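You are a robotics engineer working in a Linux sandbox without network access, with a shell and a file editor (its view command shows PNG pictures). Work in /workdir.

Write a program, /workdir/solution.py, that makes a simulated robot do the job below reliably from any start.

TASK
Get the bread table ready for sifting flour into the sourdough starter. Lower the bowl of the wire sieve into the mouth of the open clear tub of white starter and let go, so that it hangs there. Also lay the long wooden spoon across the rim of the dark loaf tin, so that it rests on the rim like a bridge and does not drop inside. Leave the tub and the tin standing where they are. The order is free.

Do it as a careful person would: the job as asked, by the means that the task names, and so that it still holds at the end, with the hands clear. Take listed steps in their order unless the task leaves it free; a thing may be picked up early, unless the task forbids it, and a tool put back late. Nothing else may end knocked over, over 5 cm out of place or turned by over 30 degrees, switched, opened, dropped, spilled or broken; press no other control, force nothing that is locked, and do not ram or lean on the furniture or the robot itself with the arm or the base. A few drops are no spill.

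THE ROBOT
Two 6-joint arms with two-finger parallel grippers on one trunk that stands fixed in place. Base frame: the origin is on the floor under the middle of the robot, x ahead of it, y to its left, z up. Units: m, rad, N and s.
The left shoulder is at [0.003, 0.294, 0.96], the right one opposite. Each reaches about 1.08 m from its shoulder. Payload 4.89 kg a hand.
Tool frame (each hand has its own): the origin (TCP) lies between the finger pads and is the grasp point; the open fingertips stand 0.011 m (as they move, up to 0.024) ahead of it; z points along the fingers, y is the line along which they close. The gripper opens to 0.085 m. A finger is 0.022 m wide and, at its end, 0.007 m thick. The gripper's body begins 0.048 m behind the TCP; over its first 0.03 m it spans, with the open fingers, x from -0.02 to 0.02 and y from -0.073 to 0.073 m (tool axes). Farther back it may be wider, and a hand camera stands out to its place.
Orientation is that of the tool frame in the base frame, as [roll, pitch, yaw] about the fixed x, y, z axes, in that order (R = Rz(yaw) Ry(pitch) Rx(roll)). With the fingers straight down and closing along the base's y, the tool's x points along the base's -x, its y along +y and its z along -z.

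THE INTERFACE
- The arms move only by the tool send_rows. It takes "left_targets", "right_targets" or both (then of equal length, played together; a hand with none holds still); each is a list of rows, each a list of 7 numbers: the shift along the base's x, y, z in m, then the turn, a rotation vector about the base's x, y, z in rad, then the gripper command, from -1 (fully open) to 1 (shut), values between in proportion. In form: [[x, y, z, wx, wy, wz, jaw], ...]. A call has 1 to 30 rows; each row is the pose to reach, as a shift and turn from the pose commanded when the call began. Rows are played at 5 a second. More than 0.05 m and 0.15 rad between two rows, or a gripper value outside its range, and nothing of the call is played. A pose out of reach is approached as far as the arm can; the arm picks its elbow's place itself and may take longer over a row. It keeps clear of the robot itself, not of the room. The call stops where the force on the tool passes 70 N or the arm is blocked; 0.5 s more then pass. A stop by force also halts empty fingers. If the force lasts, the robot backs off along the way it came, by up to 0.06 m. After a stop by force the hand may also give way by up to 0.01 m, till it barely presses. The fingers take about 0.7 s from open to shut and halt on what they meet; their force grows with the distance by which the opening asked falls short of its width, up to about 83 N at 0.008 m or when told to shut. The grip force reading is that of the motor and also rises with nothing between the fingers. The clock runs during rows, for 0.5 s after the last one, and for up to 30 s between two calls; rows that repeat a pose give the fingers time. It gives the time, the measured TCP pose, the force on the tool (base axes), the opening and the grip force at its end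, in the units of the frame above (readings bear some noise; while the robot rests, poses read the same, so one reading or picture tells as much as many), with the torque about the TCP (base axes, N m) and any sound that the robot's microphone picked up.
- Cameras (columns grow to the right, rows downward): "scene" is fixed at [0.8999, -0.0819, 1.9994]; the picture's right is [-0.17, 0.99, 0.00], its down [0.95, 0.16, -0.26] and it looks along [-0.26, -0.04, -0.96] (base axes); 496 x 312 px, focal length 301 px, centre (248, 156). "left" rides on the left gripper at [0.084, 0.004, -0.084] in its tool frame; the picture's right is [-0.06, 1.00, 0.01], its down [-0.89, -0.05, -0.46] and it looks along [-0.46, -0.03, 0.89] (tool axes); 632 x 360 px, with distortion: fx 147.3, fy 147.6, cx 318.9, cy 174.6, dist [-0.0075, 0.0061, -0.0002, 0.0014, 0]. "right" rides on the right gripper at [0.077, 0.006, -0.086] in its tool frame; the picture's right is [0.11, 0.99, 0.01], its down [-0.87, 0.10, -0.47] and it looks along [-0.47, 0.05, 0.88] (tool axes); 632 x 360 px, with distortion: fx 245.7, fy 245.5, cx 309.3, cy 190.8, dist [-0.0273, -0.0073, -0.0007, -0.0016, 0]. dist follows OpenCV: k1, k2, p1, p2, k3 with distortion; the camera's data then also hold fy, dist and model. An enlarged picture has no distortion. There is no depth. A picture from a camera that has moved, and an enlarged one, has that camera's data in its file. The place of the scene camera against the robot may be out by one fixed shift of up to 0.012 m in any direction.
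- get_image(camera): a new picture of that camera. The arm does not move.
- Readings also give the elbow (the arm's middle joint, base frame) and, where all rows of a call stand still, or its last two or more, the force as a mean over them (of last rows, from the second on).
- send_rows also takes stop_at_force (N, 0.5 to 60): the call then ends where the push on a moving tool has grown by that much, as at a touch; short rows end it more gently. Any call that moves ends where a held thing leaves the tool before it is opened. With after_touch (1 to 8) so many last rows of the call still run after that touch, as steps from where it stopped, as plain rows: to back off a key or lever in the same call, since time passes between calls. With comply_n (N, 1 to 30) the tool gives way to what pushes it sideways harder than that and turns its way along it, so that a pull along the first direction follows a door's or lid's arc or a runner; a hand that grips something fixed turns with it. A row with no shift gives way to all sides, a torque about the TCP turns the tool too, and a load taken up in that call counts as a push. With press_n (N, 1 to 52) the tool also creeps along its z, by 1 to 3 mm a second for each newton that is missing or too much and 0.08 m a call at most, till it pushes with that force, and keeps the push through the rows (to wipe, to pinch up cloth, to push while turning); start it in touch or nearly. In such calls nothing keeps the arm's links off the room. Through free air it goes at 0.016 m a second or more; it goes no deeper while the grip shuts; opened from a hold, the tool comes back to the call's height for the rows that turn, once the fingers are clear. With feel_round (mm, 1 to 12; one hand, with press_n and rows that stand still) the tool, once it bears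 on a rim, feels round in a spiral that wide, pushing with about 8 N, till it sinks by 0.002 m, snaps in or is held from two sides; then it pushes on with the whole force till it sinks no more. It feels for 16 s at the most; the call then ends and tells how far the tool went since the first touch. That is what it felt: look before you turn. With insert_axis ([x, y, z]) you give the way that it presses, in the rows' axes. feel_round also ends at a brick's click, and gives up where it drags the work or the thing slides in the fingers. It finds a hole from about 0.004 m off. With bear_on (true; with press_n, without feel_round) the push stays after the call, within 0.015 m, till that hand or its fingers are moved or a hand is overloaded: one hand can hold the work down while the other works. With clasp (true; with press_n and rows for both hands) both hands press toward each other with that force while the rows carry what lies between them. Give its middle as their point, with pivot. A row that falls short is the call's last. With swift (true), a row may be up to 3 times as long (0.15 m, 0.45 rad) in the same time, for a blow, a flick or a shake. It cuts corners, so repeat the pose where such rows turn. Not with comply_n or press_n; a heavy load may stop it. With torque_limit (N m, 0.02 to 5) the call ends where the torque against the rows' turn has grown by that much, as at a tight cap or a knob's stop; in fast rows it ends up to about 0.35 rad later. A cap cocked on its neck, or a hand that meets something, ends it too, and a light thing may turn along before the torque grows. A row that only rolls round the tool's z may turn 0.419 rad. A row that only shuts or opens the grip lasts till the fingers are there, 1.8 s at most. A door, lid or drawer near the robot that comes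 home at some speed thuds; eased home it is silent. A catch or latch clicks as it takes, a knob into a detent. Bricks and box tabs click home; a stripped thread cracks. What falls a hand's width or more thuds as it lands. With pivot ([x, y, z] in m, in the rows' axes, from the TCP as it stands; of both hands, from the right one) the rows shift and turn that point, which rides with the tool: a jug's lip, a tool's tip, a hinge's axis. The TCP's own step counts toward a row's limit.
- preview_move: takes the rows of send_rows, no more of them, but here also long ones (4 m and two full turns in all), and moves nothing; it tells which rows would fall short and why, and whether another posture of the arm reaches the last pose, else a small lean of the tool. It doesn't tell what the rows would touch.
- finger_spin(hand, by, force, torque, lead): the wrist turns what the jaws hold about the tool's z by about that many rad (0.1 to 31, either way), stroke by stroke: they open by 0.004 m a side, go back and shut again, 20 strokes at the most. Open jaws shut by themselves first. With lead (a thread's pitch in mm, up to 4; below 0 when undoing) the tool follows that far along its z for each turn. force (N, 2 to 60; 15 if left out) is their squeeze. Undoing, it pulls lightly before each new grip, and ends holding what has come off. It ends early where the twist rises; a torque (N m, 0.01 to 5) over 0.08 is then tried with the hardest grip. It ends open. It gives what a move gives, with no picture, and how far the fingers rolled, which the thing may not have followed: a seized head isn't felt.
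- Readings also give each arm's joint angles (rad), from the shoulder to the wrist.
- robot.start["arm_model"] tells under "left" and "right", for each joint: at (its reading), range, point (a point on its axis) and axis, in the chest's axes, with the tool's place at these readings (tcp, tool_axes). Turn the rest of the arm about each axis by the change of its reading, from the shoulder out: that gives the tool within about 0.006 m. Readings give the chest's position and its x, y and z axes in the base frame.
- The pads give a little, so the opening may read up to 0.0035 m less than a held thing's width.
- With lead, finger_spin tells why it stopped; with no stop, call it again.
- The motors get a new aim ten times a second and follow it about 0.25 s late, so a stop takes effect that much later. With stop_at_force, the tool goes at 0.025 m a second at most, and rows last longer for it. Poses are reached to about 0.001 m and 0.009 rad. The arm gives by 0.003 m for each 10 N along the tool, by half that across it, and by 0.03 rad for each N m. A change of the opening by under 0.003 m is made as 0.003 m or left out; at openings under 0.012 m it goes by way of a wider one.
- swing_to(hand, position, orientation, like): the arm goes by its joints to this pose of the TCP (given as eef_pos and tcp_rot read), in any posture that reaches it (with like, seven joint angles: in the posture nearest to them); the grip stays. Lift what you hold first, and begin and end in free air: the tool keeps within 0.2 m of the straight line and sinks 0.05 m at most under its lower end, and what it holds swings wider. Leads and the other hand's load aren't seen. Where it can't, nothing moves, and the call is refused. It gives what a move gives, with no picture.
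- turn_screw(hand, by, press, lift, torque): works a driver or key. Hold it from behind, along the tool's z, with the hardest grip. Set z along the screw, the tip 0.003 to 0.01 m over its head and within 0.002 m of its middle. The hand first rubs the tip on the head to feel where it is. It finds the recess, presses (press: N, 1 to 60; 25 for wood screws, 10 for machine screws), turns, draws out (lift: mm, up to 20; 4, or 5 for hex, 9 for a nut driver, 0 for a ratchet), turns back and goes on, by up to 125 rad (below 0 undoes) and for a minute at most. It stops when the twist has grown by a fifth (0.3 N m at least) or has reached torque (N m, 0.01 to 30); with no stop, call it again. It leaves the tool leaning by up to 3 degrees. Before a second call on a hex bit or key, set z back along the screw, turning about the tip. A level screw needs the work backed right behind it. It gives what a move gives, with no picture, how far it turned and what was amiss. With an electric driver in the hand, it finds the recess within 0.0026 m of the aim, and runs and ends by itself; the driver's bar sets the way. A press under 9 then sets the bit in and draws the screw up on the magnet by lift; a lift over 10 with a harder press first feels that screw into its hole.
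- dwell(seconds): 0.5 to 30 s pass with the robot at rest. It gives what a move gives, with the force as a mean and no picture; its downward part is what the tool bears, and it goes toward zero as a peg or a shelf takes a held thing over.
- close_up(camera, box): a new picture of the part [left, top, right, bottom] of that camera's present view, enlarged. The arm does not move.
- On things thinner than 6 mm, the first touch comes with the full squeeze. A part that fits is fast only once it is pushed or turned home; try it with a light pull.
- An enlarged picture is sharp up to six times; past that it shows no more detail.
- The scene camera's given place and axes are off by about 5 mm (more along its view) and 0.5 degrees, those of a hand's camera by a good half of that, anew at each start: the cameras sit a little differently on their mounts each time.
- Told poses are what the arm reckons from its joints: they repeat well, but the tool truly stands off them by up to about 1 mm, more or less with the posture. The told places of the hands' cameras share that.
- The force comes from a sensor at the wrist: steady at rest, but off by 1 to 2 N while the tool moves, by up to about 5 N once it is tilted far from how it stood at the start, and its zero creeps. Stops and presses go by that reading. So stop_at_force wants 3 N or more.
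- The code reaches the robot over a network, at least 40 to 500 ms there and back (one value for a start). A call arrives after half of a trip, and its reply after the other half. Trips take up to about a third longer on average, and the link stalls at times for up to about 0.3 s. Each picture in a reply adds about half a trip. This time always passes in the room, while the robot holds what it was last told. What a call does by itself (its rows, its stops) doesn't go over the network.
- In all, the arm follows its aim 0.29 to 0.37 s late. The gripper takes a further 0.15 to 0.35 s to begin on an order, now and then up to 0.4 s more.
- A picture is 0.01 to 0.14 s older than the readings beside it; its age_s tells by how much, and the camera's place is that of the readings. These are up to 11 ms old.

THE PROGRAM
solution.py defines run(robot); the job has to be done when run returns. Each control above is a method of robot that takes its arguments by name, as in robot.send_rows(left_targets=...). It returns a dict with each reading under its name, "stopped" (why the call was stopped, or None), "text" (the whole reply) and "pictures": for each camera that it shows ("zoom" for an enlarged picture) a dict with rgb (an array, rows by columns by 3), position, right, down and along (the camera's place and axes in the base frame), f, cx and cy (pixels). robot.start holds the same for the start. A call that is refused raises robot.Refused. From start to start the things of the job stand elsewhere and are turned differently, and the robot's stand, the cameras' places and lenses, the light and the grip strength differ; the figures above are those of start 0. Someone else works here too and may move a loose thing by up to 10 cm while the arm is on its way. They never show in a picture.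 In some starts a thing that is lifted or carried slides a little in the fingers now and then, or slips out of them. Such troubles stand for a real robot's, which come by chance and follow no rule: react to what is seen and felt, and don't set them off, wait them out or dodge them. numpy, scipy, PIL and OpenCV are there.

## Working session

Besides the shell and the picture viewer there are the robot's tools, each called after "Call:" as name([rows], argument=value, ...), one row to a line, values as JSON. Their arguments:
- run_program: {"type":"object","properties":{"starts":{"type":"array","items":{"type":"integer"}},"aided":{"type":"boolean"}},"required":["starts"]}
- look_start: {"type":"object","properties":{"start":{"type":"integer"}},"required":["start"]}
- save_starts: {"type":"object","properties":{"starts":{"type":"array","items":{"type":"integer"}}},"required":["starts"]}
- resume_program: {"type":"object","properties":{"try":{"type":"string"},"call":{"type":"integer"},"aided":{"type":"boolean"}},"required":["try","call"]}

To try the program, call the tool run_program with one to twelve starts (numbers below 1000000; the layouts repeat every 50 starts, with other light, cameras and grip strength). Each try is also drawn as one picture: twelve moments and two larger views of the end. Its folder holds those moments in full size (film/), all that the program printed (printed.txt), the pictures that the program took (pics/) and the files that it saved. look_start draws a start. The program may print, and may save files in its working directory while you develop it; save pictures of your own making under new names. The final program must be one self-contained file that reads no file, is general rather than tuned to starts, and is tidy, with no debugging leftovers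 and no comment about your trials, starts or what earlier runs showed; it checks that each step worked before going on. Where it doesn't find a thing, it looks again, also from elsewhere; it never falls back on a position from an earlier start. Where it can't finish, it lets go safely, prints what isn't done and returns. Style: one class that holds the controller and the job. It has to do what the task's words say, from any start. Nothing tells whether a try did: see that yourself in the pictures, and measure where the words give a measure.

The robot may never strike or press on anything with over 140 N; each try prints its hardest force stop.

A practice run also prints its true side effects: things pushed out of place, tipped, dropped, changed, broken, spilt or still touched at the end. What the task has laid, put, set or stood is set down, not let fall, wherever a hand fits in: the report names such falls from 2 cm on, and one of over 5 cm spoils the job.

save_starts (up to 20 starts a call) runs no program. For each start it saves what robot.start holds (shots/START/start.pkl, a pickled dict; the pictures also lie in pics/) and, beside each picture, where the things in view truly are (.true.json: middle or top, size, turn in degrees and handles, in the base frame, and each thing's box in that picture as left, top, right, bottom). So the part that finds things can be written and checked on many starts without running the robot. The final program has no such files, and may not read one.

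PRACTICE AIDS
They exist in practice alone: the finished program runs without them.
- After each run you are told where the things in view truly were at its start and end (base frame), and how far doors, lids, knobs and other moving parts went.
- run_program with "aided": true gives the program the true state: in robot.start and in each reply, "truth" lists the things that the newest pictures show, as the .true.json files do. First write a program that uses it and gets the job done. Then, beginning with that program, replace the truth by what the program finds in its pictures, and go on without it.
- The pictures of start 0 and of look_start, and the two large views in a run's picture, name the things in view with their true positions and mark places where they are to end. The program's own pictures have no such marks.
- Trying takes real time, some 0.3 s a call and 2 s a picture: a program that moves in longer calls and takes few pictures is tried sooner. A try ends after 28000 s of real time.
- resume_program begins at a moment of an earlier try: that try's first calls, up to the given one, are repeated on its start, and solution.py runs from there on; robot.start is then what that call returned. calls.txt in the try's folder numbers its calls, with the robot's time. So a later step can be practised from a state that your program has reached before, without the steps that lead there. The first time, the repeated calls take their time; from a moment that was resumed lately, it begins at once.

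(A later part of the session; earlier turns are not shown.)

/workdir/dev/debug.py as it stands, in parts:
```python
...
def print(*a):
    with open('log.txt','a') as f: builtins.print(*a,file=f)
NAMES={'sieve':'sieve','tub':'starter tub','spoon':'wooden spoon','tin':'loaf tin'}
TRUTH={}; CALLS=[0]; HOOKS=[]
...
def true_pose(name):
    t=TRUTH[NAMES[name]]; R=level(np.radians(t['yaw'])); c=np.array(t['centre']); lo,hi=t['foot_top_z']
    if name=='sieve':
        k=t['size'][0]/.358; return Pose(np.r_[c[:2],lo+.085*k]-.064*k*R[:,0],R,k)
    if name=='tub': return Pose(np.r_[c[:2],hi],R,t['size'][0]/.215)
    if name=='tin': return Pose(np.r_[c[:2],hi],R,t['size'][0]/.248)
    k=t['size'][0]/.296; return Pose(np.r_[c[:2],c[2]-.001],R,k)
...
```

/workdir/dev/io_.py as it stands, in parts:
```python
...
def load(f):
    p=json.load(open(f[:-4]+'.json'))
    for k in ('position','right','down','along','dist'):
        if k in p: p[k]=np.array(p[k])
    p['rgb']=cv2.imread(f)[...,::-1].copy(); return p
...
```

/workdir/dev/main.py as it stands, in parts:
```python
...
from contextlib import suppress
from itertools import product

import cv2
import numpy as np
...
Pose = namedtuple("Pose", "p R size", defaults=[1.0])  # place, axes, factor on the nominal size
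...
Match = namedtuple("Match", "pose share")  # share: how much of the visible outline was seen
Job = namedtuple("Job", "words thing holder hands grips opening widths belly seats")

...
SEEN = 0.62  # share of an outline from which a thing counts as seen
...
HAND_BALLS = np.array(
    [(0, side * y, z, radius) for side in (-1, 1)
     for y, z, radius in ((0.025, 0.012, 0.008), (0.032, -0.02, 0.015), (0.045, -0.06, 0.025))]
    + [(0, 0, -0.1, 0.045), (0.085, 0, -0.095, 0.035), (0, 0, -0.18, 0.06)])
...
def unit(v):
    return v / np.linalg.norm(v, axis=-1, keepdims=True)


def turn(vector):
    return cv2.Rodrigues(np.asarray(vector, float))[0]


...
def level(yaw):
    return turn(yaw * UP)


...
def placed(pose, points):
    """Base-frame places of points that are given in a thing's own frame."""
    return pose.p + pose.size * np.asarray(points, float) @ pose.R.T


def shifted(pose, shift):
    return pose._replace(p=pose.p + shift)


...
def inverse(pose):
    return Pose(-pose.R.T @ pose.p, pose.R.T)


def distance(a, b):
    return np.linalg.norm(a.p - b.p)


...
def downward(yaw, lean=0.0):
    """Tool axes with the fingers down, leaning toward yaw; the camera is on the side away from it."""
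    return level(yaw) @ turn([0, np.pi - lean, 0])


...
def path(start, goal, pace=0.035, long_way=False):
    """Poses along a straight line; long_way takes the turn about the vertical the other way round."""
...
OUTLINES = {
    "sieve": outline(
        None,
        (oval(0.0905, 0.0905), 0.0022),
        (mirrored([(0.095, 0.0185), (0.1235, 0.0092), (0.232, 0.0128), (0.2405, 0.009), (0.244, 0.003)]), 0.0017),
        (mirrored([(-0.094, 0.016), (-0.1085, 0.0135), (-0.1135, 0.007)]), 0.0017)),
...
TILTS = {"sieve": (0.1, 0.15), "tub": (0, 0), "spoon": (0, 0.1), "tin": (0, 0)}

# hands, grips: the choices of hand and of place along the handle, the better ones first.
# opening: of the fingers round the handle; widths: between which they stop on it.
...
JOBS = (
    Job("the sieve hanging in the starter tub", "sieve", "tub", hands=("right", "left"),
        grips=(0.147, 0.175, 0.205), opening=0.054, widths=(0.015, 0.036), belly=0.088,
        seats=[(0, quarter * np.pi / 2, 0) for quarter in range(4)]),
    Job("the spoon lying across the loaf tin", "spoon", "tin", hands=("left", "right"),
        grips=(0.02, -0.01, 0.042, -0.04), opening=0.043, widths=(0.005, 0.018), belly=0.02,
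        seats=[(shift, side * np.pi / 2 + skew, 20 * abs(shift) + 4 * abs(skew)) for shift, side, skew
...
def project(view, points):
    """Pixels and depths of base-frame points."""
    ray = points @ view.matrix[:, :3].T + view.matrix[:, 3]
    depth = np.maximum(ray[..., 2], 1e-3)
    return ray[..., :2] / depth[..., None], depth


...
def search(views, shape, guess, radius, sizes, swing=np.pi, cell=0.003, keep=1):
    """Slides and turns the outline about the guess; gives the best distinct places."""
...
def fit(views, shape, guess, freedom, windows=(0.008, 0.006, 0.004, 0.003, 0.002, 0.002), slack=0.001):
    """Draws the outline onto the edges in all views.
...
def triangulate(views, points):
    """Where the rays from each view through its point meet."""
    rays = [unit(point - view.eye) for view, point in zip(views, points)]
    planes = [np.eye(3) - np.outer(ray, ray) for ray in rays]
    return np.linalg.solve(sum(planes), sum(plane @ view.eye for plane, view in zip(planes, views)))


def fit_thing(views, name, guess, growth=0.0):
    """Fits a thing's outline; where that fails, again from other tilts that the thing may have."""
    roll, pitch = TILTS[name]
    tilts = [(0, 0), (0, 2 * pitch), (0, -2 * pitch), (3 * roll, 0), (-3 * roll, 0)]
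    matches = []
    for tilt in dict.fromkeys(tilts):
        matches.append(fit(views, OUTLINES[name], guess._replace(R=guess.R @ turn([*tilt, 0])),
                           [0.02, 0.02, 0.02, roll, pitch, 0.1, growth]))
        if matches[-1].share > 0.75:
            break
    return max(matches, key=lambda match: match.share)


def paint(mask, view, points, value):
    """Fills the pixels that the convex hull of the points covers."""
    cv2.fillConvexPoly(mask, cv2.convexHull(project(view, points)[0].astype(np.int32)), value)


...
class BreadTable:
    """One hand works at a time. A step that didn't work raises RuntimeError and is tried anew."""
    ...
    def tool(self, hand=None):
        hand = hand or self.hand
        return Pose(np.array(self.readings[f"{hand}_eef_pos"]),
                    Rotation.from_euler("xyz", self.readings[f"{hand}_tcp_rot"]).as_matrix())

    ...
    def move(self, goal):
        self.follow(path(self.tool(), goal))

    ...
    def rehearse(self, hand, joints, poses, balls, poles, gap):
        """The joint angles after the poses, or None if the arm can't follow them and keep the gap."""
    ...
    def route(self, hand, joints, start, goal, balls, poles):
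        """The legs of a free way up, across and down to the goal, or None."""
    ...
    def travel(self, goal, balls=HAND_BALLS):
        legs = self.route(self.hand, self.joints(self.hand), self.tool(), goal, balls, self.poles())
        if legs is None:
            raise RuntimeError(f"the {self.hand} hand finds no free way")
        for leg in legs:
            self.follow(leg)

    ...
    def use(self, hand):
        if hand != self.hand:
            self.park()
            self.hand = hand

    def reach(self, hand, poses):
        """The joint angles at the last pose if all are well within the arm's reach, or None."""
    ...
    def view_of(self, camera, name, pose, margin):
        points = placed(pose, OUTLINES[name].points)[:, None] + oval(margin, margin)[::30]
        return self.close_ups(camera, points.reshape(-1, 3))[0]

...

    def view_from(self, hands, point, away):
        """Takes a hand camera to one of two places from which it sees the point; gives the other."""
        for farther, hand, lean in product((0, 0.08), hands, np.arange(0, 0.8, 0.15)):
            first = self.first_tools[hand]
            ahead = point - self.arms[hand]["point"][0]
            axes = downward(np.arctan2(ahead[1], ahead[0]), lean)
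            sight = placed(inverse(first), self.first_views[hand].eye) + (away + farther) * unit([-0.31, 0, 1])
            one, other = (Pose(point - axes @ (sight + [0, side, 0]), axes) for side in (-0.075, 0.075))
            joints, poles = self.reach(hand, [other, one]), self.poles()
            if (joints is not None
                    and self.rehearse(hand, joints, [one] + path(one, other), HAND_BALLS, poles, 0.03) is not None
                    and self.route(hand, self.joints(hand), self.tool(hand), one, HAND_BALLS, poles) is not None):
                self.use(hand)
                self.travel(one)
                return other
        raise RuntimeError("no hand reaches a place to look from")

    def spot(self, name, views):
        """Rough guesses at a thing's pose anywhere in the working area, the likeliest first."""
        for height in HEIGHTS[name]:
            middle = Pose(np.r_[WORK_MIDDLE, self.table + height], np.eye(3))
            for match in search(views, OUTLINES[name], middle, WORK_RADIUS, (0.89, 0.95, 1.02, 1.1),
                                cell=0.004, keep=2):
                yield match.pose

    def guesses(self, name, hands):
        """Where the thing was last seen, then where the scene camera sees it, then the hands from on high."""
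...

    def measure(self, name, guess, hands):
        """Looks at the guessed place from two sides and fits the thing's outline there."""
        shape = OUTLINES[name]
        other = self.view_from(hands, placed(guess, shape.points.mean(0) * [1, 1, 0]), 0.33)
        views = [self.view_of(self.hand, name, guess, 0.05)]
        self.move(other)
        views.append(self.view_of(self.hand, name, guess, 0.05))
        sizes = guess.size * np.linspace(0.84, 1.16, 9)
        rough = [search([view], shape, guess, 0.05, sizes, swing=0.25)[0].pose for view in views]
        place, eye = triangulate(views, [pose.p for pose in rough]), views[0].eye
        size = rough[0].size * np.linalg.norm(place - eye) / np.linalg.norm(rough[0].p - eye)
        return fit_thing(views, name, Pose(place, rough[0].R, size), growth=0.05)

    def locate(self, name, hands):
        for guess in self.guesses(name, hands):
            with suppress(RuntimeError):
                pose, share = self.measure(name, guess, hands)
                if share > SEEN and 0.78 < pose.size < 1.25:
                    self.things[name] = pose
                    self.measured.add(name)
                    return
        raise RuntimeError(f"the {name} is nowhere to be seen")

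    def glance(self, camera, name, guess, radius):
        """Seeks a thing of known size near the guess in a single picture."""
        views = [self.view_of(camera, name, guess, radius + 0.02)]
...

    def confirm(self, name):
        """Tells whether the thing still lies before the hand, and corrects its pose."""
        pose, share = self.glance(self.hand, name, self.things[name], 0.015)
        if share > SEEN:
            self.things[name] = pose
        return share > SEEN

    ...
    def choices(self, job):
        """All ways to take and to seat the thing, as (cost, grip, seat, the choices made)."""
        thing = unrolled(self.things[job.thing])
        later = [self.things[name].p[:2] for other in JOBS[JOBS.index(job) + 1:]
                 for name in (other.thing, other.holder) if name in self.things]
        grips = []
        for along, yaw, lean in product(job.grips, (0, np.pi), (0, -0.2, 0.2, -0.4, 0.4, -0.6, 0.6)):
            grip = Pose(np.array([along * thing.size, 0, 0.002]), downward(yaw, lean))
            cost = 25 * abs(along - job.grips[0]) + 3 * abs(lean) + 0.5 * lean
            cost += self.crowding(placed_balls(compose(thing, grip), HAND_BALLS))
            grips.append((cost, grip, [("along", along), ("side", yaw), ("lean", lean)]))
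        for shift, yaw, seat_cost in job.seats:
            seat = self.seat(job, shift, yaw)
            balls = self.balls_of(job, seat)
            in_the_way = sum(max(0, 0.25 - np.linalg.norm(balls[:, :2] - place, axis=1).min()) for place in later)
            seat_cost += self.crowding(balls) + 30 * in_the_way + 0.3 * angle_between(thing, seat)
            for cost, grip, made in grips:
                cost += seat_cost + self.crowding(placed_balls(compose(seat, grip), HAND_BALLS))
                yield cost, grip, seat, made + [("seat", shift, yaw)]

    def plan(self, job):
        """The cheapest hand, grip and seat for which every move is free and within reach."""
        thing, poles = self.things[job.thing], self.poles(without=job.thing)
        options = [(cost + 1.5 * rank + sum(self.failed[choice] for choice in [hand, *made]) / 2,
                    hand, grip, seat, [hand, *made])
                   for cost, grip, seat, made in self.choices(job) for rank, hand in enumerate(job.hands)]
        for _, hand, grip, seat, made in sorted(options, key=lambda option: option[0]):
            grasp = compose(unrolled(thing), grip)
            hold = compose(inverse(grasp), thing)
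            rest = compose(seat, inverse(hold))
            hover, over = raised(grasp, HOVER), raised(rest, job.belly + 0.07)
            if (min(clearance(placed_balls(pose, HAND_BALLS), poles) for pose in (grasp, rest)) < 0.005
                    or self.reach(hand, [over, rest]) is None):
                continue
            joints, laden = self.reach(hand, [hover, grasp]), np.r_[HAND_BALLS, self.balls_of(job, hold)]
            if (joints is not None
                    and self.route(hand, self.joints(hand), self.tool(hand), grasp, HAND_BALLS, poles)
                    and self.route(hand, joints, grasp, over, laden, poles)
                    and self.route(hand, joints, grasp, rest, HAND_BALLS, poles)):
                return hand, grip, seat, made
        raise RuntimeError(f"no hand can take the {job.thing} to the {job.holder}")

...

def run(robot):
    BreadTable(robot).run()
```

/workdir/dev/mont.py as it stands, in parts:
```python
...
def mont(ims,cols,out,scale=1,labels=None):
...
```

```bash
cd /workdir && cat runs/011_start50/log.txt runs/011_start65/log.txt
```

```text
[9] survey table 0.890 err 1 sieve 11 tub 11 spoon 15 tin 13 (4s)
[13] measure right tub share 0.74 p [ 0.679 -0.304  1.086] rpy [  0   0 162] size 1.00 ERR [-1  1 -3] 0% (0s)
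[17] measure right sieve share 0.98 p [0.616 0.021 0.968] rpy [-1  7 45] size 1.01 ERR [-2  1 -6] 1% (0s)
[17] plan right along[0.147] side[0] lean[0.4] seat[0.    3.142] (1s)
[20] grip 0.054 -> 0.0542 0.1 (0s)
[21] glance right sieve share 0.95 p [0.617 0.021 0.969] rpy [ 0  6 45] size 1.01 ERR [-1  0 -5] 1% (0s)
[23] feel False short -1 (0s)
[24] glance right sieve share 0.98 p [0.618 0.023 0.969] rpy [-1  7 45] size 1.01 ERR [ 0  2 -5] 1% (0s)
[25] grip 0 -> 0.0264 27.2 (0s)
[28] glance right tub share 0.68 p [ 0.679 -0.303  1.088] rpy [  0   0 163] size 1.00 ERR [-1  2 -1] 0% (0s)
[29] glance scene tub share 0.72 p [ 0.687 -0.314  1.084] rpy [  0   0 162] size 1.00 ERR [ 7 -9 -5] 0% (0s)
[30] glance right sieve share 0.95 p [ 0.68  -0.306  1.223] rpy [  2  -2 -17] size 1.01 ERR [0 1 4] 1% (0s)
[33] feel True short 31 (0s)
[34] grip 0.054 -> 0.0539 0.0 (0s)
[40] measure right sieve share 0.94 p [ 0.679 -0.304  1.09 ] rpy [  0   0 -17] size 1.01 ERR [-5  1  9] 1% (0s)
[46] measure left tin share 1.00 p [ 0.888 -0.013  0.955] rpy [   0    0 -135] size 1.01 ERR [ 6 -1 -3] 1% (0s)
[52] measure left spoon share 0.99 p [0.445 0.115 0.889] rpy [   0    0 -154] size 1.01 ERR [ 5 -1 -6] 1% (0s)
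[52] plan left along[-0.04] side[3.142] lean[-0.6] seat[0.    1.571] (0s)
[56] grip 0.043 -> 0.0431 0.0 (0s)
[57] glance left spoon share 0.97 p [0.442 0.119 0.89 ] rpy [   0   -1 -154] size 1.01 ERR [ 2  3 -5] 1% (0s)
[59] feel True short 22 (0s)
[61] glance left spoon share 0.99 p [0.444 0.12  0.889] rpy [   0   -1 -154] size 1.01 ERR [ 4  4 -6] 1% (0s)
[62] grip 0 -> 0.0121 26.9 (0s)
[66] glance left tin share 0.94 p [ 0.881 -0.013  0.952] rpy [   0    0 -134] size 1.01 ERR [-1 -1 -6] 1% (0s)
[67] glance left spoon share 0.97 p [ 0.885 -0.014  1.03 ] rpy [  0   0 -44] size 1.01 ERR [-6  4 -6] 1% (0s)
[69] feel True short 26 (0s)
[70] grip 0.043 -> 0.0437 0.0 (0s)
[79] measure left spoon share 0.66 p [ 0.896 -0.017  0.963] rpy [  0  -2 -45] size 0.96 ERR [4 2 0] -4% (1s)
[82] glance scene sieve share 0.95 p [ 0.686 -0.314  1.087] rpy [  0   1 -18] size 1.01 ERR [ 2 -9  6] 1% (0s)
[83] glance scene spoon share 0.77 p [ 0.901 -0.032  0.968] rpy [  0  -3 -45] size 0.96 ERR [  9 -13   5] -4% (0s)
Done: the sieve hanging in the starter tub.
Done: the spoon lying across the loaf tin.
END calls 83 clock 129.0 cpu 9
[9] survey table 0.940 err 15 sieve 11 tub 5 spoon 15 tin 16 (4s)
[13] measure right tub share 0.91 p [ 0.646 -0.35   1.135] rpy [  0   0 146] size 1.03 ERR [-1 -2  3] 0% (0s)
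[17] measure right sieve share 0.96 p [ 0.558 -0.003  1.015] rpy [  -1    6 -141] size 1.03 ERR [ 0 -1  2] 0% (0s)
[17] plan right along[0.175] side[3.142] lean[0] seat[0. 0.] (0s)
[20] grip 0.054 -> 0.0544 0.1 (0s)
[21] glance right sieve share 0.96 p [ 0.558 -0.004  1.015] rpy [  -1    7 -141] size 1.03 ERR [-1 -1  2] 0% (0s)
[23] feel False short 1 (0s)
[24] glance right sieve share 0.98 p [ 0.558 -0.006  1.019] rpy [  -2    9 -141] size 1.03 ERR [-1 -4  7] 0% (0s)
[25] grip 0 -> 0.0276 28.5 (0s)
[29] glance right tub share 0.38 p [ 0.639 -0.292  1.137] rpy [  0   0 149] size 1.03 ERR [-8 56  5] 0% (0s)
[30] glance scene tub share 0.82 p [ 0.646 -0.346  1.132] rpy [  0   0 146] size 1.03 ERR [-1  2  0] 0% (0s)
[31] glance right sieve share 0.94 p [ 0.646 -0.351  1.281] rpy [  0   1 146] size 1.03 ERR [ 1 -3 27] 0% (0s)
[34] feel True short 25 (0s)
[35] grip 0.054 -> 0.0544 0.0 (0s)
[41] measure right sieve share 0.95 p [ 0.647 -0.351  1.138] rpy [  3   0 147] size 1.04 ERR [ 2 -3 15] 0% (0s)
[47] measure left tin share 1.00 p [ 0.766 -0.058  0.992] rpy [   0    0 -140] size 1.00 ERR [ 2 -4 -2] 1% (0s)
[53] measure left spoon share 0.99 p [0.477 0.15  0.928] rpy [ 0  0 27] size 1.00 ERR [ 1 -3 -4] -0% (0s)
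[53] plan left along[0.02] side[0] lean[-0.2] seat[ 0.    -1.571] (1s)
[57] grip 0.043 -> 0.0436 0.0 (0s)
[58] glance left spoon share 0.40 p [0.476 0.138 0.933] rpy [  1 -11  28] size 1.00 ERR [80 39  1] -0% (0s)
[59] grip 0.043 -> 0.0436 0.1 (0s)
[66] measure left spoon share 0.84 p [0.409 0.102 0.929] rpy [ 0  0 27] size 0.91 ERR [13  3 -3] -9% (0s)
[66] plan left along[0.02] side[0] lean[-0.2] seat[ 0.    -1.571] (1s)
[70] grip 0.043 -> 0.0432 0.2 (0s)
[71] glance left spoon share 1.00 p [0.397 0.098 0.936] rpy [ 0 -3 27] size 0.91 ERR [ 1 -1  4] -9% (0s)
[73] feel True short 9 (0s)
[75] glance left spoon share 1.00 p [0.395 0.097 0.93 ] rpy [ 0 -3 27] size 0.91 ERR [-1 -2 -2] -9% (0s)
[76] grip 0 -> 0.0112 29.5 (0s)
[80] glance left tin share 0.95 p [ 0.764 -0.05   0.991] rpy [   0    0 -140] size 1.00 ERR [ 0  4 -3] 1% (0s)
[81] glance left spoon share 0.85 p [ 0.752 -0.037  1.069] rpy [  0   0 130] size 0.91 ERR [-12  18  -1] -9% (0s)
[83] feel True short 30 (0s)
[84] grip 0.043 -> 0.0428 0.1 (0s)
[92] measure left spoon share 0.95 p [ 0.783 -0.08   0.998] rpy [  0   1 129] size 1.00 ERR [ 3 -6 -2] 0% (1s)
[95] glance scene sieve share 0.97 p [ 0.647 -0.348  1.134] rpy [  2  -1 146] size 1.04 ERR [ 3  0 11] 0% (0s)
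[96] glance scene spoon share 0.99 p [ 0.781 -0.073  1.003] rpy [  0   0 129] size 1.00 ERR [1 1 3] 0% (0s)
Done: the sieve hanging in the starter tub.
Done: the spoon lying across the loaf tin.
END calls 96 clock 162.2 cpu 10
```

View /workdir/runs/011_start65/film.png

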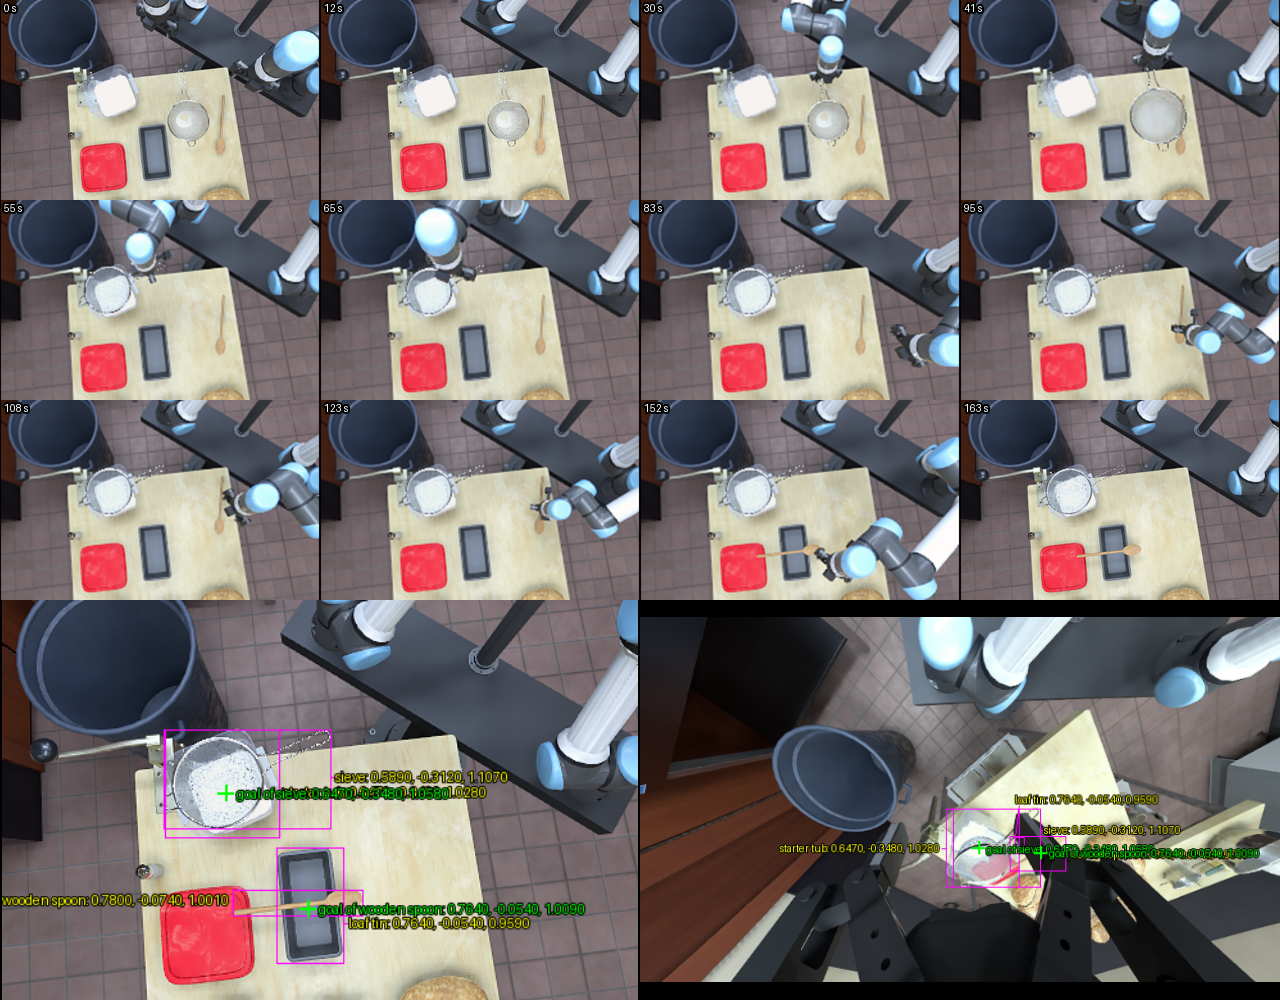

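```bash
cd /workdir && python3 -c "
import sys; sys.path.insert(0,'dev')
import cv2; from mont import mont
F=['011_start50/pics/077','011_start50/pics/079','011_start65/pics/058','011_start65/pics/066','011_start65/pics/075','011_start65/pics/081']
mont([cv2.imread('runs/'+f+'_zoom.png') for f in F],3,'dev/m1.png',.8)"; python3 -c "
import pickle;s=pickle.load(open('/workdir/shots/15/start.pkl','rb'));print({k:(p['f'],p['rgb'].shape) for k,p in s['pictures'].items()})"; sed -n 55,60p runs/011_start65/calls.txt | cut -c1-200
```

```text
{'scene': (309.0, (312, 496, 3)), 'right': (180.3, (360, 632, 3)), 'left': (152.2, (360, 632, 3))}
55 92.6 s send_rows
56 94.9 s send_rows
57 96.6 s send_rows
58 96.9 s close_up
59 98.2 s send_rows
60 99.5 s send_rows[ WARN:0@0.011] global loadsave.cpp:275 findDecoder imread_('runs/011_start50/pics/077_zoom.png'): can't open/read file: check file path/integrity
[ WARN:0@0.012] global loadsave.cpp:275 findDecoder imread_('runs/011_start50/pics/079_zoom.png'): can't open/read file: check file path/integrity
[ WARN:0@0.012] global loadsave.cpp:275 findDecoder imread_('runs/011_start65/pics/058_zoom.png'): can't open/read file: check file path/integrity
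[ WARN:0@0.019] global loadsave.cpp:275 findDecoder imread_('runs/011_start65/pics/075_zoom.png'): can't open/read file: check file path/integrity
[ WARN:0@0.019] global loadsave.cpp:275 findDecoder imread_('runs/011_start65/pics/081_zoom.png'): can't open/read file: check file path/integrity
Traceback (most recent call last):
  File "<string>", line 5, in <module>
    mont([cv2.imread('runs/'+f+'_zoom.png') for f in F],3,'dev/m1.png',.8)
    ~~~~^^^^^^^^^^^^^^^^^^^^^^^^^^^^^^^^^^^^^^^^^^^^^^^^^^^^^^^^^^^^^^^^^^
  File "/workdir/dev/mont.py", line 3, in mont
    ims=[cv2.resize(i,None,fx=scale,fy=scale,interpolation=cv2.INTER_CUBIC if scale>1 else cv2.INTER_AREA) if scale!=1 else i.copy() for i in ims]
         ~~~~~~~~~~^^^^^^^^^^^^^^^^^^^^^^^^^^^^^^^^^^^^^^^^^^^^^^^^^^^^^^^^^^^^^^^^^^^^^^^^^^^^^^^^^^^^^^^
cv2.error: OpenCV(4.12.0) /io/opencv/modules/imgproc/src/resize.cpp:4208: error: (-215:Assertion failed) !ssize.empty() in function 'resize'
```

View /workdir/dev/m1.png

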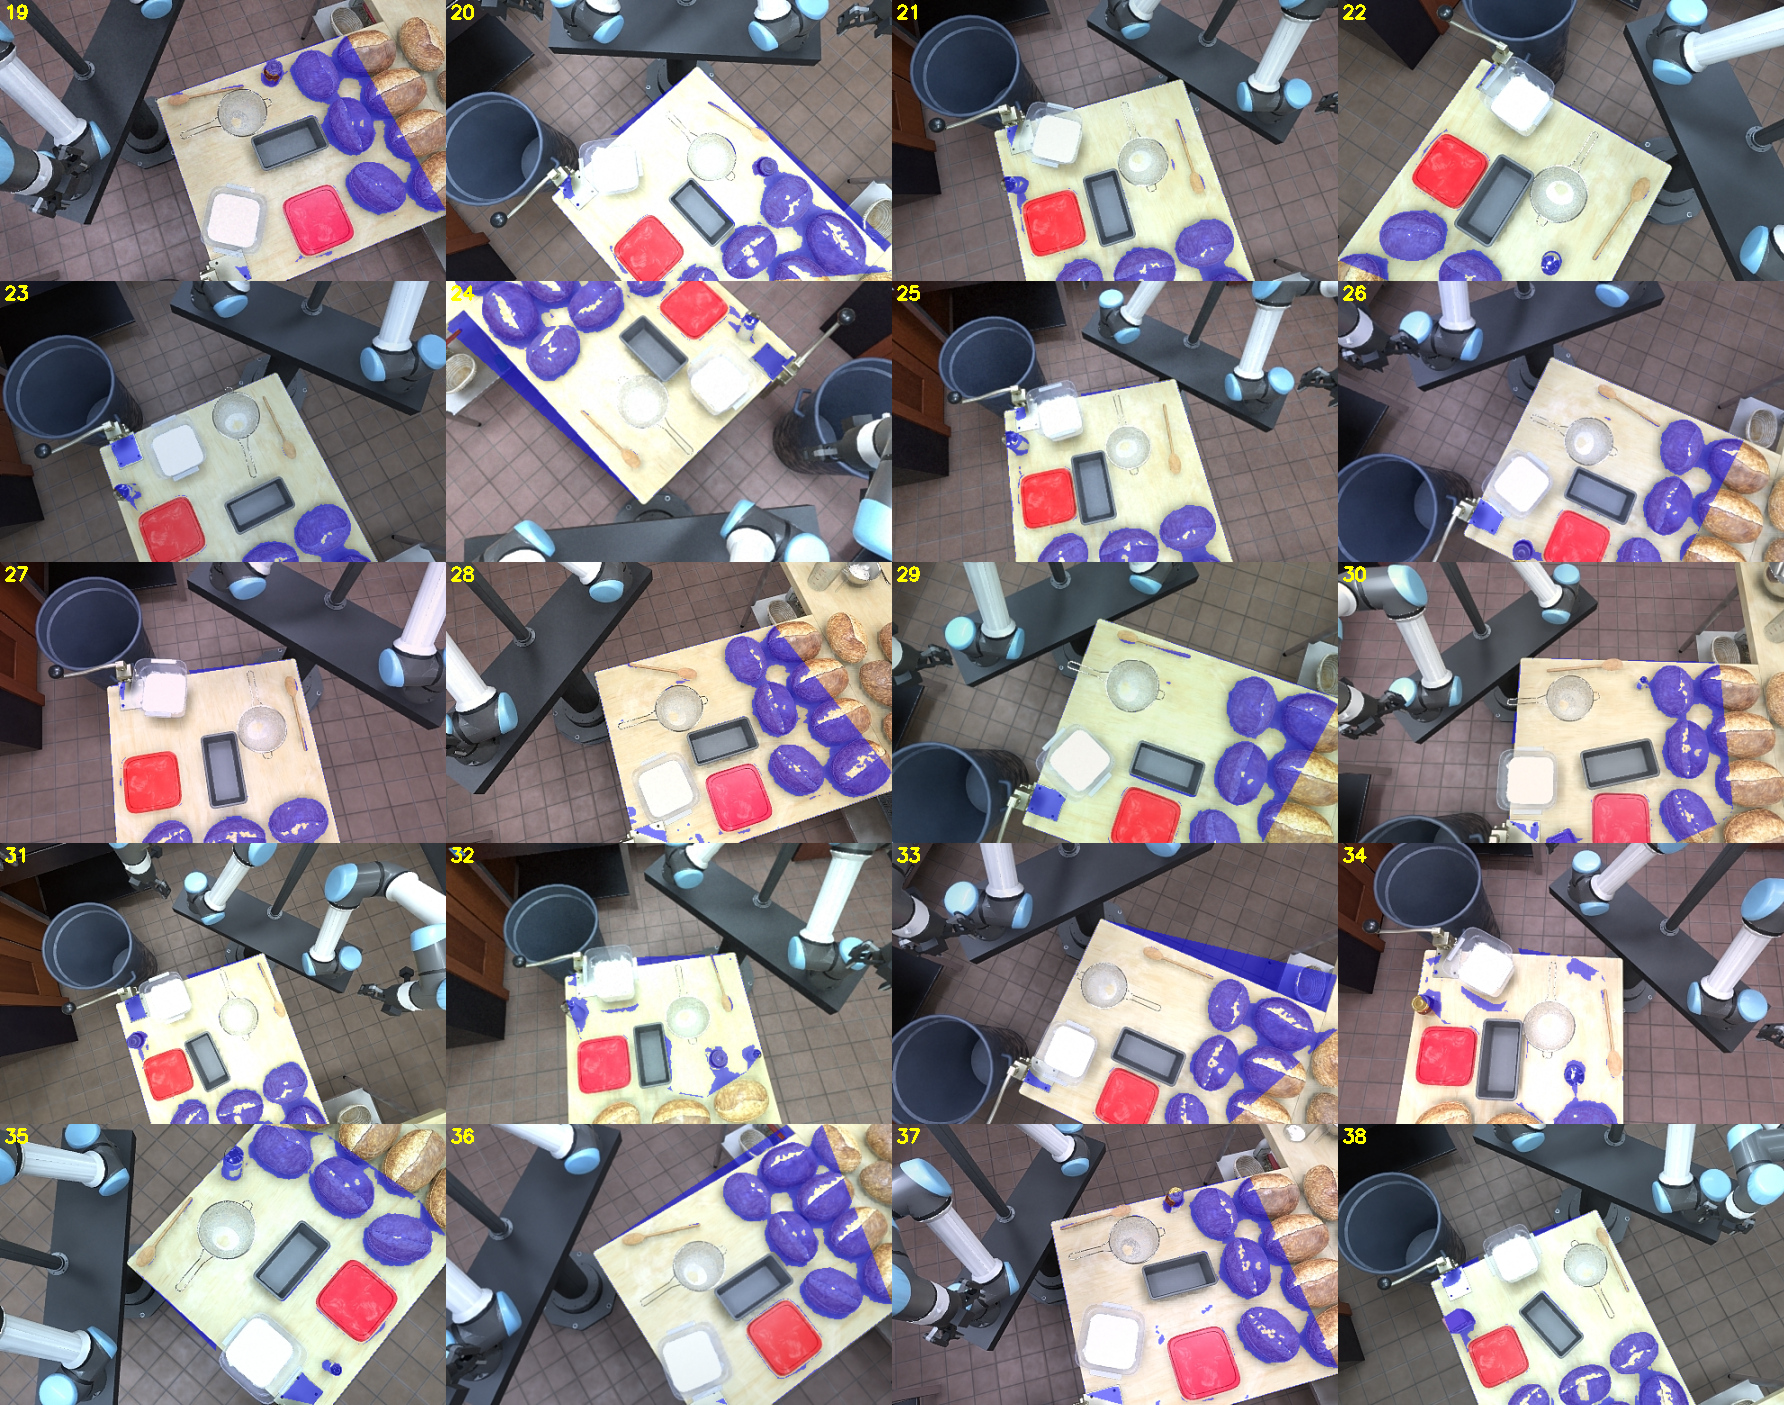

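```bash
cd /workdir && ls runs/011_start50/pics | grep png | tr '\n' ' '; echo; ls runs/011_start65/pics | grep png| tr '\n' ' '; du -sh runs/011_start50; df -h /workdir | tail -1
```

```text
000_left.png 000_right.png 000_scene.png 004_zoom.png 005_zoom.png 006_zoom.png 007_zoom.png 008_zoom.png 009_zoom.png 010_scene.png 012_zoom.png 015_zoom.png 017_zoom.png 020_zoom.png 025_zoom.png 028_zoom.png 034_zoom.png 035_zoom.png 036_zoom.png 046_zoom.png 049_zoom.png 054_zoom.png 056_zoom.png 061_zoom.png 063_zoom.png 069_zoom.png 074_zoom.png 081_zoom.png 082_zoom.png 095_zoom.png 097_zoom.png 101_zoom.png 102_zoom.png 
000_left.png 000_right.png 000_scene.png 004_zoom.png 005_zoom.png 006_zoom.png 007_zoom.png 008_zoom.png 009_zoom.png 010_scene.png 012_zoom.png 015_zoom.png 017_zoom.png 020_zoom.png 025_zoom.png 029_zoom.png 036_zoom.png 037_zoom.png 038_zoom.png 049_zoom.png 051_zoom.png 057_zoom.png 059_zoom.png 064_zoom.png 066_zoom.png 073_zoom.png 080_zoom.png 083_zoom.png 089_zoom.png 094_zoom.png 100_zoom.png 101_zoom.png 112_zoom.png 114_zoom.png 118_zoom.png 119_zoom.png 17M	runs/011_start50
/dev/vda        252G  2.2G   80G   3% /
```

```bash
cd /workdir && python3 -c "
import sys; sys.path.insert(0,'dev')
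import cv2; from mont import mont
F=['011_start50/pics/095','011_start50/pics/097','011_start65/pics/073','011_start65/pics/083','011_start65/pics/094','011_start65/pics/101']
mont([cv2.imread('runs/'+f+'_zoom.png') for f in F],3,'dev/m1.png',.7)"
```

```text
(no output)
```

View /workdir/dev/m1.png

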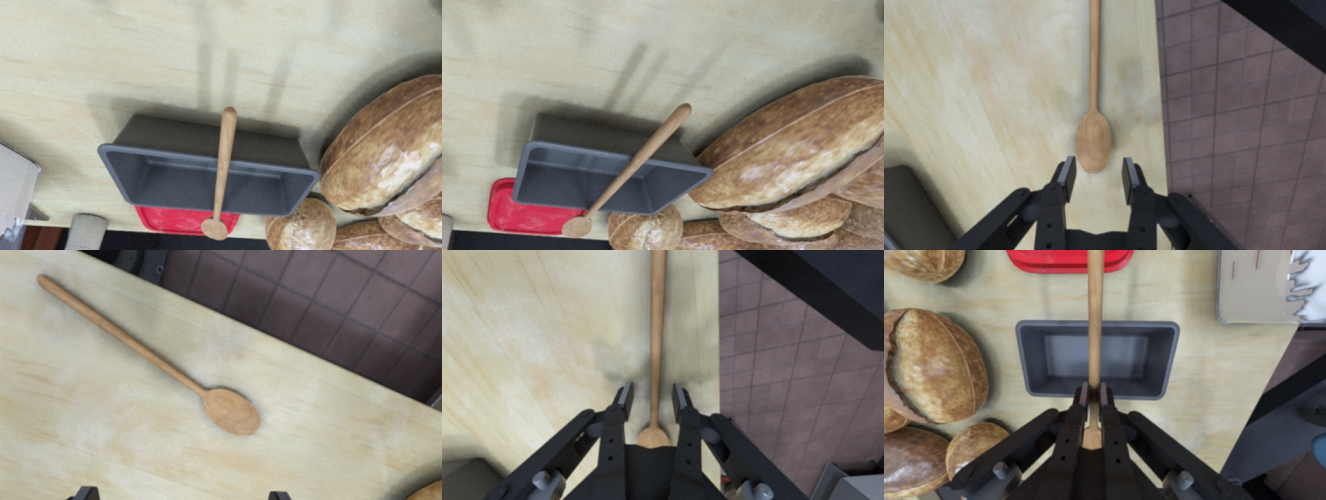

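```bash
cd /workdir && cat > dev/ed.py <<'E'
class Ed:
    def __init__(s,f='dev/main.py'): s.f=f; s.t=open(f).read()
    def rep(s,a,b):
        assert s.t.count(a)==1,(s.t.count(a),a); s.t=s.t.replace(a,b)
    def between(s,a,b,new):
        assert s.t.count(a)==1,(s.t.count(a),a); i=s.t.index(a); j=s.t.index(b,i+1); s.t=s.t[:i]+new+s.t[j:]
    def save(s): open(s.f,'w').write(s.t)
E
python3 - <<'E'
import sys; sys.path.insert(0,'dev')
from ed import Ed
e=Ed()
e.between('def fit_thing(','def paint(','''def rough_pose(views, shape, guess, radius):
    """The best place within the radius. Two views also tell the thing's height and size."""
    if len(views) == 1:
        return search(views, shape, guess, radius, [guess.size], swing=0.2)[0].pose
    sizes = guess.size * np.linspace(0.84, 1.16, 9)
    poses = [search([view], shape, guess, radius, sizes, swing=0.25)[0].pose for view in views]
    place, eye = triangulate(views, [pose.p for pose in poses]), views[0].eye
    return Pose(place, poses[0].R, poses[0].size * np.linalg.norm(place - eye) / np.linalg.norm(poses[0].p - eye))


def find(views, name, guess, radii):
    """Seeks a thing near the guess, and otherwise tilted or farther off while the match is poor."""
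    shape, (roll, pitch), best = OUTLINES[name], TILTS[name], Match(guess, 0.0)
    freedom = [0.02, 0.02, 0.02, roll, pitch, 0.1, 0.05 if len(views) > 1 else 0]
    tilts = dict.fromkeys([(0, 0), (0, 0.25 * bool(pitch)), (0, -0.25 * bool(pitch)), (3 * roll, 0), (-3 * roll, 0)])
    for tilt, radius in product(tilts, radii):
        start = guess._replace(R=guess.R @ turn([*tilt, 0]))
        match = fit(views, shape, rough_pose(views, shape, start, radius) if radius else start, freedom)
        if match.share > best.share + 0.04 and 0.78 < match.pose.size < 1.25:
            best = match
        if best.share > 0.86:
            break
    return best


''')
e.between('    def view_from(','    def spot(','''    def viewpoints(self, hands, point, away):
        """Pairs of poses from which a hand camera sees the point, as (cost, hand, one, other)."""
        for rank, hand in enumerate(hands):
            eye = placed(inverse(self.first_tools[hand]), self.first_views[hand].eye)
            ahead = point - self.arms[hand]["point"][0]
            facing = level(np.arctan2(ahead[1], ahead[0]))
            for farther, spin, lean in product((0, 0.08), (0, -2.4, 2.4), np.arange(0, 0.95, 0.15)):
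                axes = facing @ turn([0, -lean, 0]) @ downward(spin)
                sight = axes @ unit([-0.31, 0, 1])
                middle = Pose(point - (away + farther) * sight - axes @ eye, axes)
                cost = np.arccos(-sight[2]) + 0.5 * lean + 0.1 * abs(spin) + 4 * farther + 0.5 * rank
                yield cost, hand, shifted(middle, -0.075 * facing[:, 1]), shifted(middle, 0.075 * facing[:, 1])

    def view_from(self, hands, point, away):
        """Takes a hand camera to one of two places from which it sees the point; gives the other."""
        poles = self.poles()
        for _, hand, one, other in sorted(self.viewpoints(hands, point, away), key=itemgetter(0)):
            joints = self.reach(hand, [other, one])
            if (joints is not None
                    and self.rehearse(hand, joints, [one] + path(one, other), HAND_BALLS, poles, 0.03) is not None
                    and self.route(hand, self.joints(hand), self.tool(hand), one, HAND_BALLS, poles) is not None):
                self.use(hand)
                self.travel(one)
                return other
        raise RuntimeError("no hand reaches a place to look from")

''')
e.rep('from itertools import product\n','from itertools import product\nfrom operator import itemgetter\n')
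e.rep('key=lambda option: option[0]','key=itemgetter(0)')
e.between('    def measure(','    def confirm(','''    def measure(self, name, guess, hands):
        """Looks at the guessed place from two sides and seeks the thing there."""
        other = self.view_from(hands, placed(guess, OUTLINES[name].points.mean(0) * [1, 1, 0]), 0.33)
        views = [self.view_of(self.hand, name, guess, 0.05)]
        self.move(other)
        views.append(self.view_of(self.hand, name, guess, 0.05))
        return find(views, name, guess, (0.04, 0.12))

    def locate(self, name, hands):
        for guess in self.guesses(name, hands):
            with suppress(RuntimeError):
                pose, share = self.measure(name, guess, hands)
                if share > 0.5 and distance(pose, guess) > 0.05:
                    pose, share = self.measure(name, pose, hands)
                if share > SEEN:
                    self.things[name] = pose
                    self.measured.add(name)
                    return
        raise RuntimeError(f"the {name} is nowhere to be seen")

    def glance(self, camera, name, guess, radius):
        """Seeks a thing of known size near the guess in a single picture."""
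        return find([self.view_of(camera, name, guess, radius + 0.02)], name, guess, (0, radius))

''')
e.rep('"words thing holder hands grips opening widths belly seats"','"words thing holder hands grips sides opening widths belly seats"')
e.rep('# hands, grips: the choices of hand and of place along the handle, the better ones first.','# hands, grips, sides: the choices of hand, of place along the handle and of the hand\'s yaw on it,\n# the better ones first. On the better side the camera looks at the bowl or head.')
e.rep('grips=(0.147, 0.175, 0.205), ','grips=(0.147, 0.175, 0.205), sides=(0, np.pi), ')
e.rep('grips=(0.02, -0.01, 0.042, -0.04), ','grips=(0.02, -0.01, 0.042, -0.04), sides=(np.pi, 0), ')
e.rep('product(job.grips, (0, np.pi), ','product(job.grips, job.sides, ')
e.rep('cost = 25 * abs(along - job.grips[0]) + 3 * abs(lean) + 0.5 * lean','cost = 25 * abs(along - job.grips[0]) + 1.5 * job.sides.index(yaw) + 3 * abs(lean) + 0.5 * lean')
e.save()
e=Ed('dev/debug.py')
e.rep('def run(robot):','''import pickle
_find=find
def find(views,name,guess,radii):
    m=_find(views,name,guess,radii); v=views[0]
    im=np.clip(np.exp(v.log)-15,0,255).astype(np.uint8)[...,::-1].copy(); im[v.free==0,1]=90
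    for u in project(v,placed(m.pose,OUTLINES[name].points))[0]:
        if np.abs(u).max()<5000: cv2.circle(im,(int(round(u[0])),int(round(u[1]))),1,(255,0,0),-1)
    cv2.imwrite(f'find{CALLS[0]:03d}.jpg',im)
    pickle.dump(([tuple(v._replace(log=np.round(np.exp(v.log)-15).astype(np.uint8))) for v in views],name,tuple(guess),radii,tuple(true_pose(name)) if NAMES[name] in TRUTH else None),open(f'find{CALLS[0]:03d}.pkl','wb'))
    return m
_plan=BreadTable.plan
def plan(self,job):
    d={k:v for k,v in self.__dict__.items() if k not in('robot','setbacks','things','first_tools','first_views')}
    for k in ('things','first_tools','first_views'): d[k]={n:tuple(p) for n,p in getattr(self,k).items()}
    d['readings']={k:v for k,v in d['readings'].items() if k!='pictures'}; d['first_views']={'scene':d['first_views']['scene']}
    pickle.dump((d,JOBS.index(job)),open(f'plan{CALLS[0]:03d}.pkl','wb')); return _plan(self,job)
BreadTable.plan=plan
def run(robot):''')
e.save()
E
cat dev/main.py dev/debug.py > solution.py && python3 -c "import solution"
```

```text
(no output)
```

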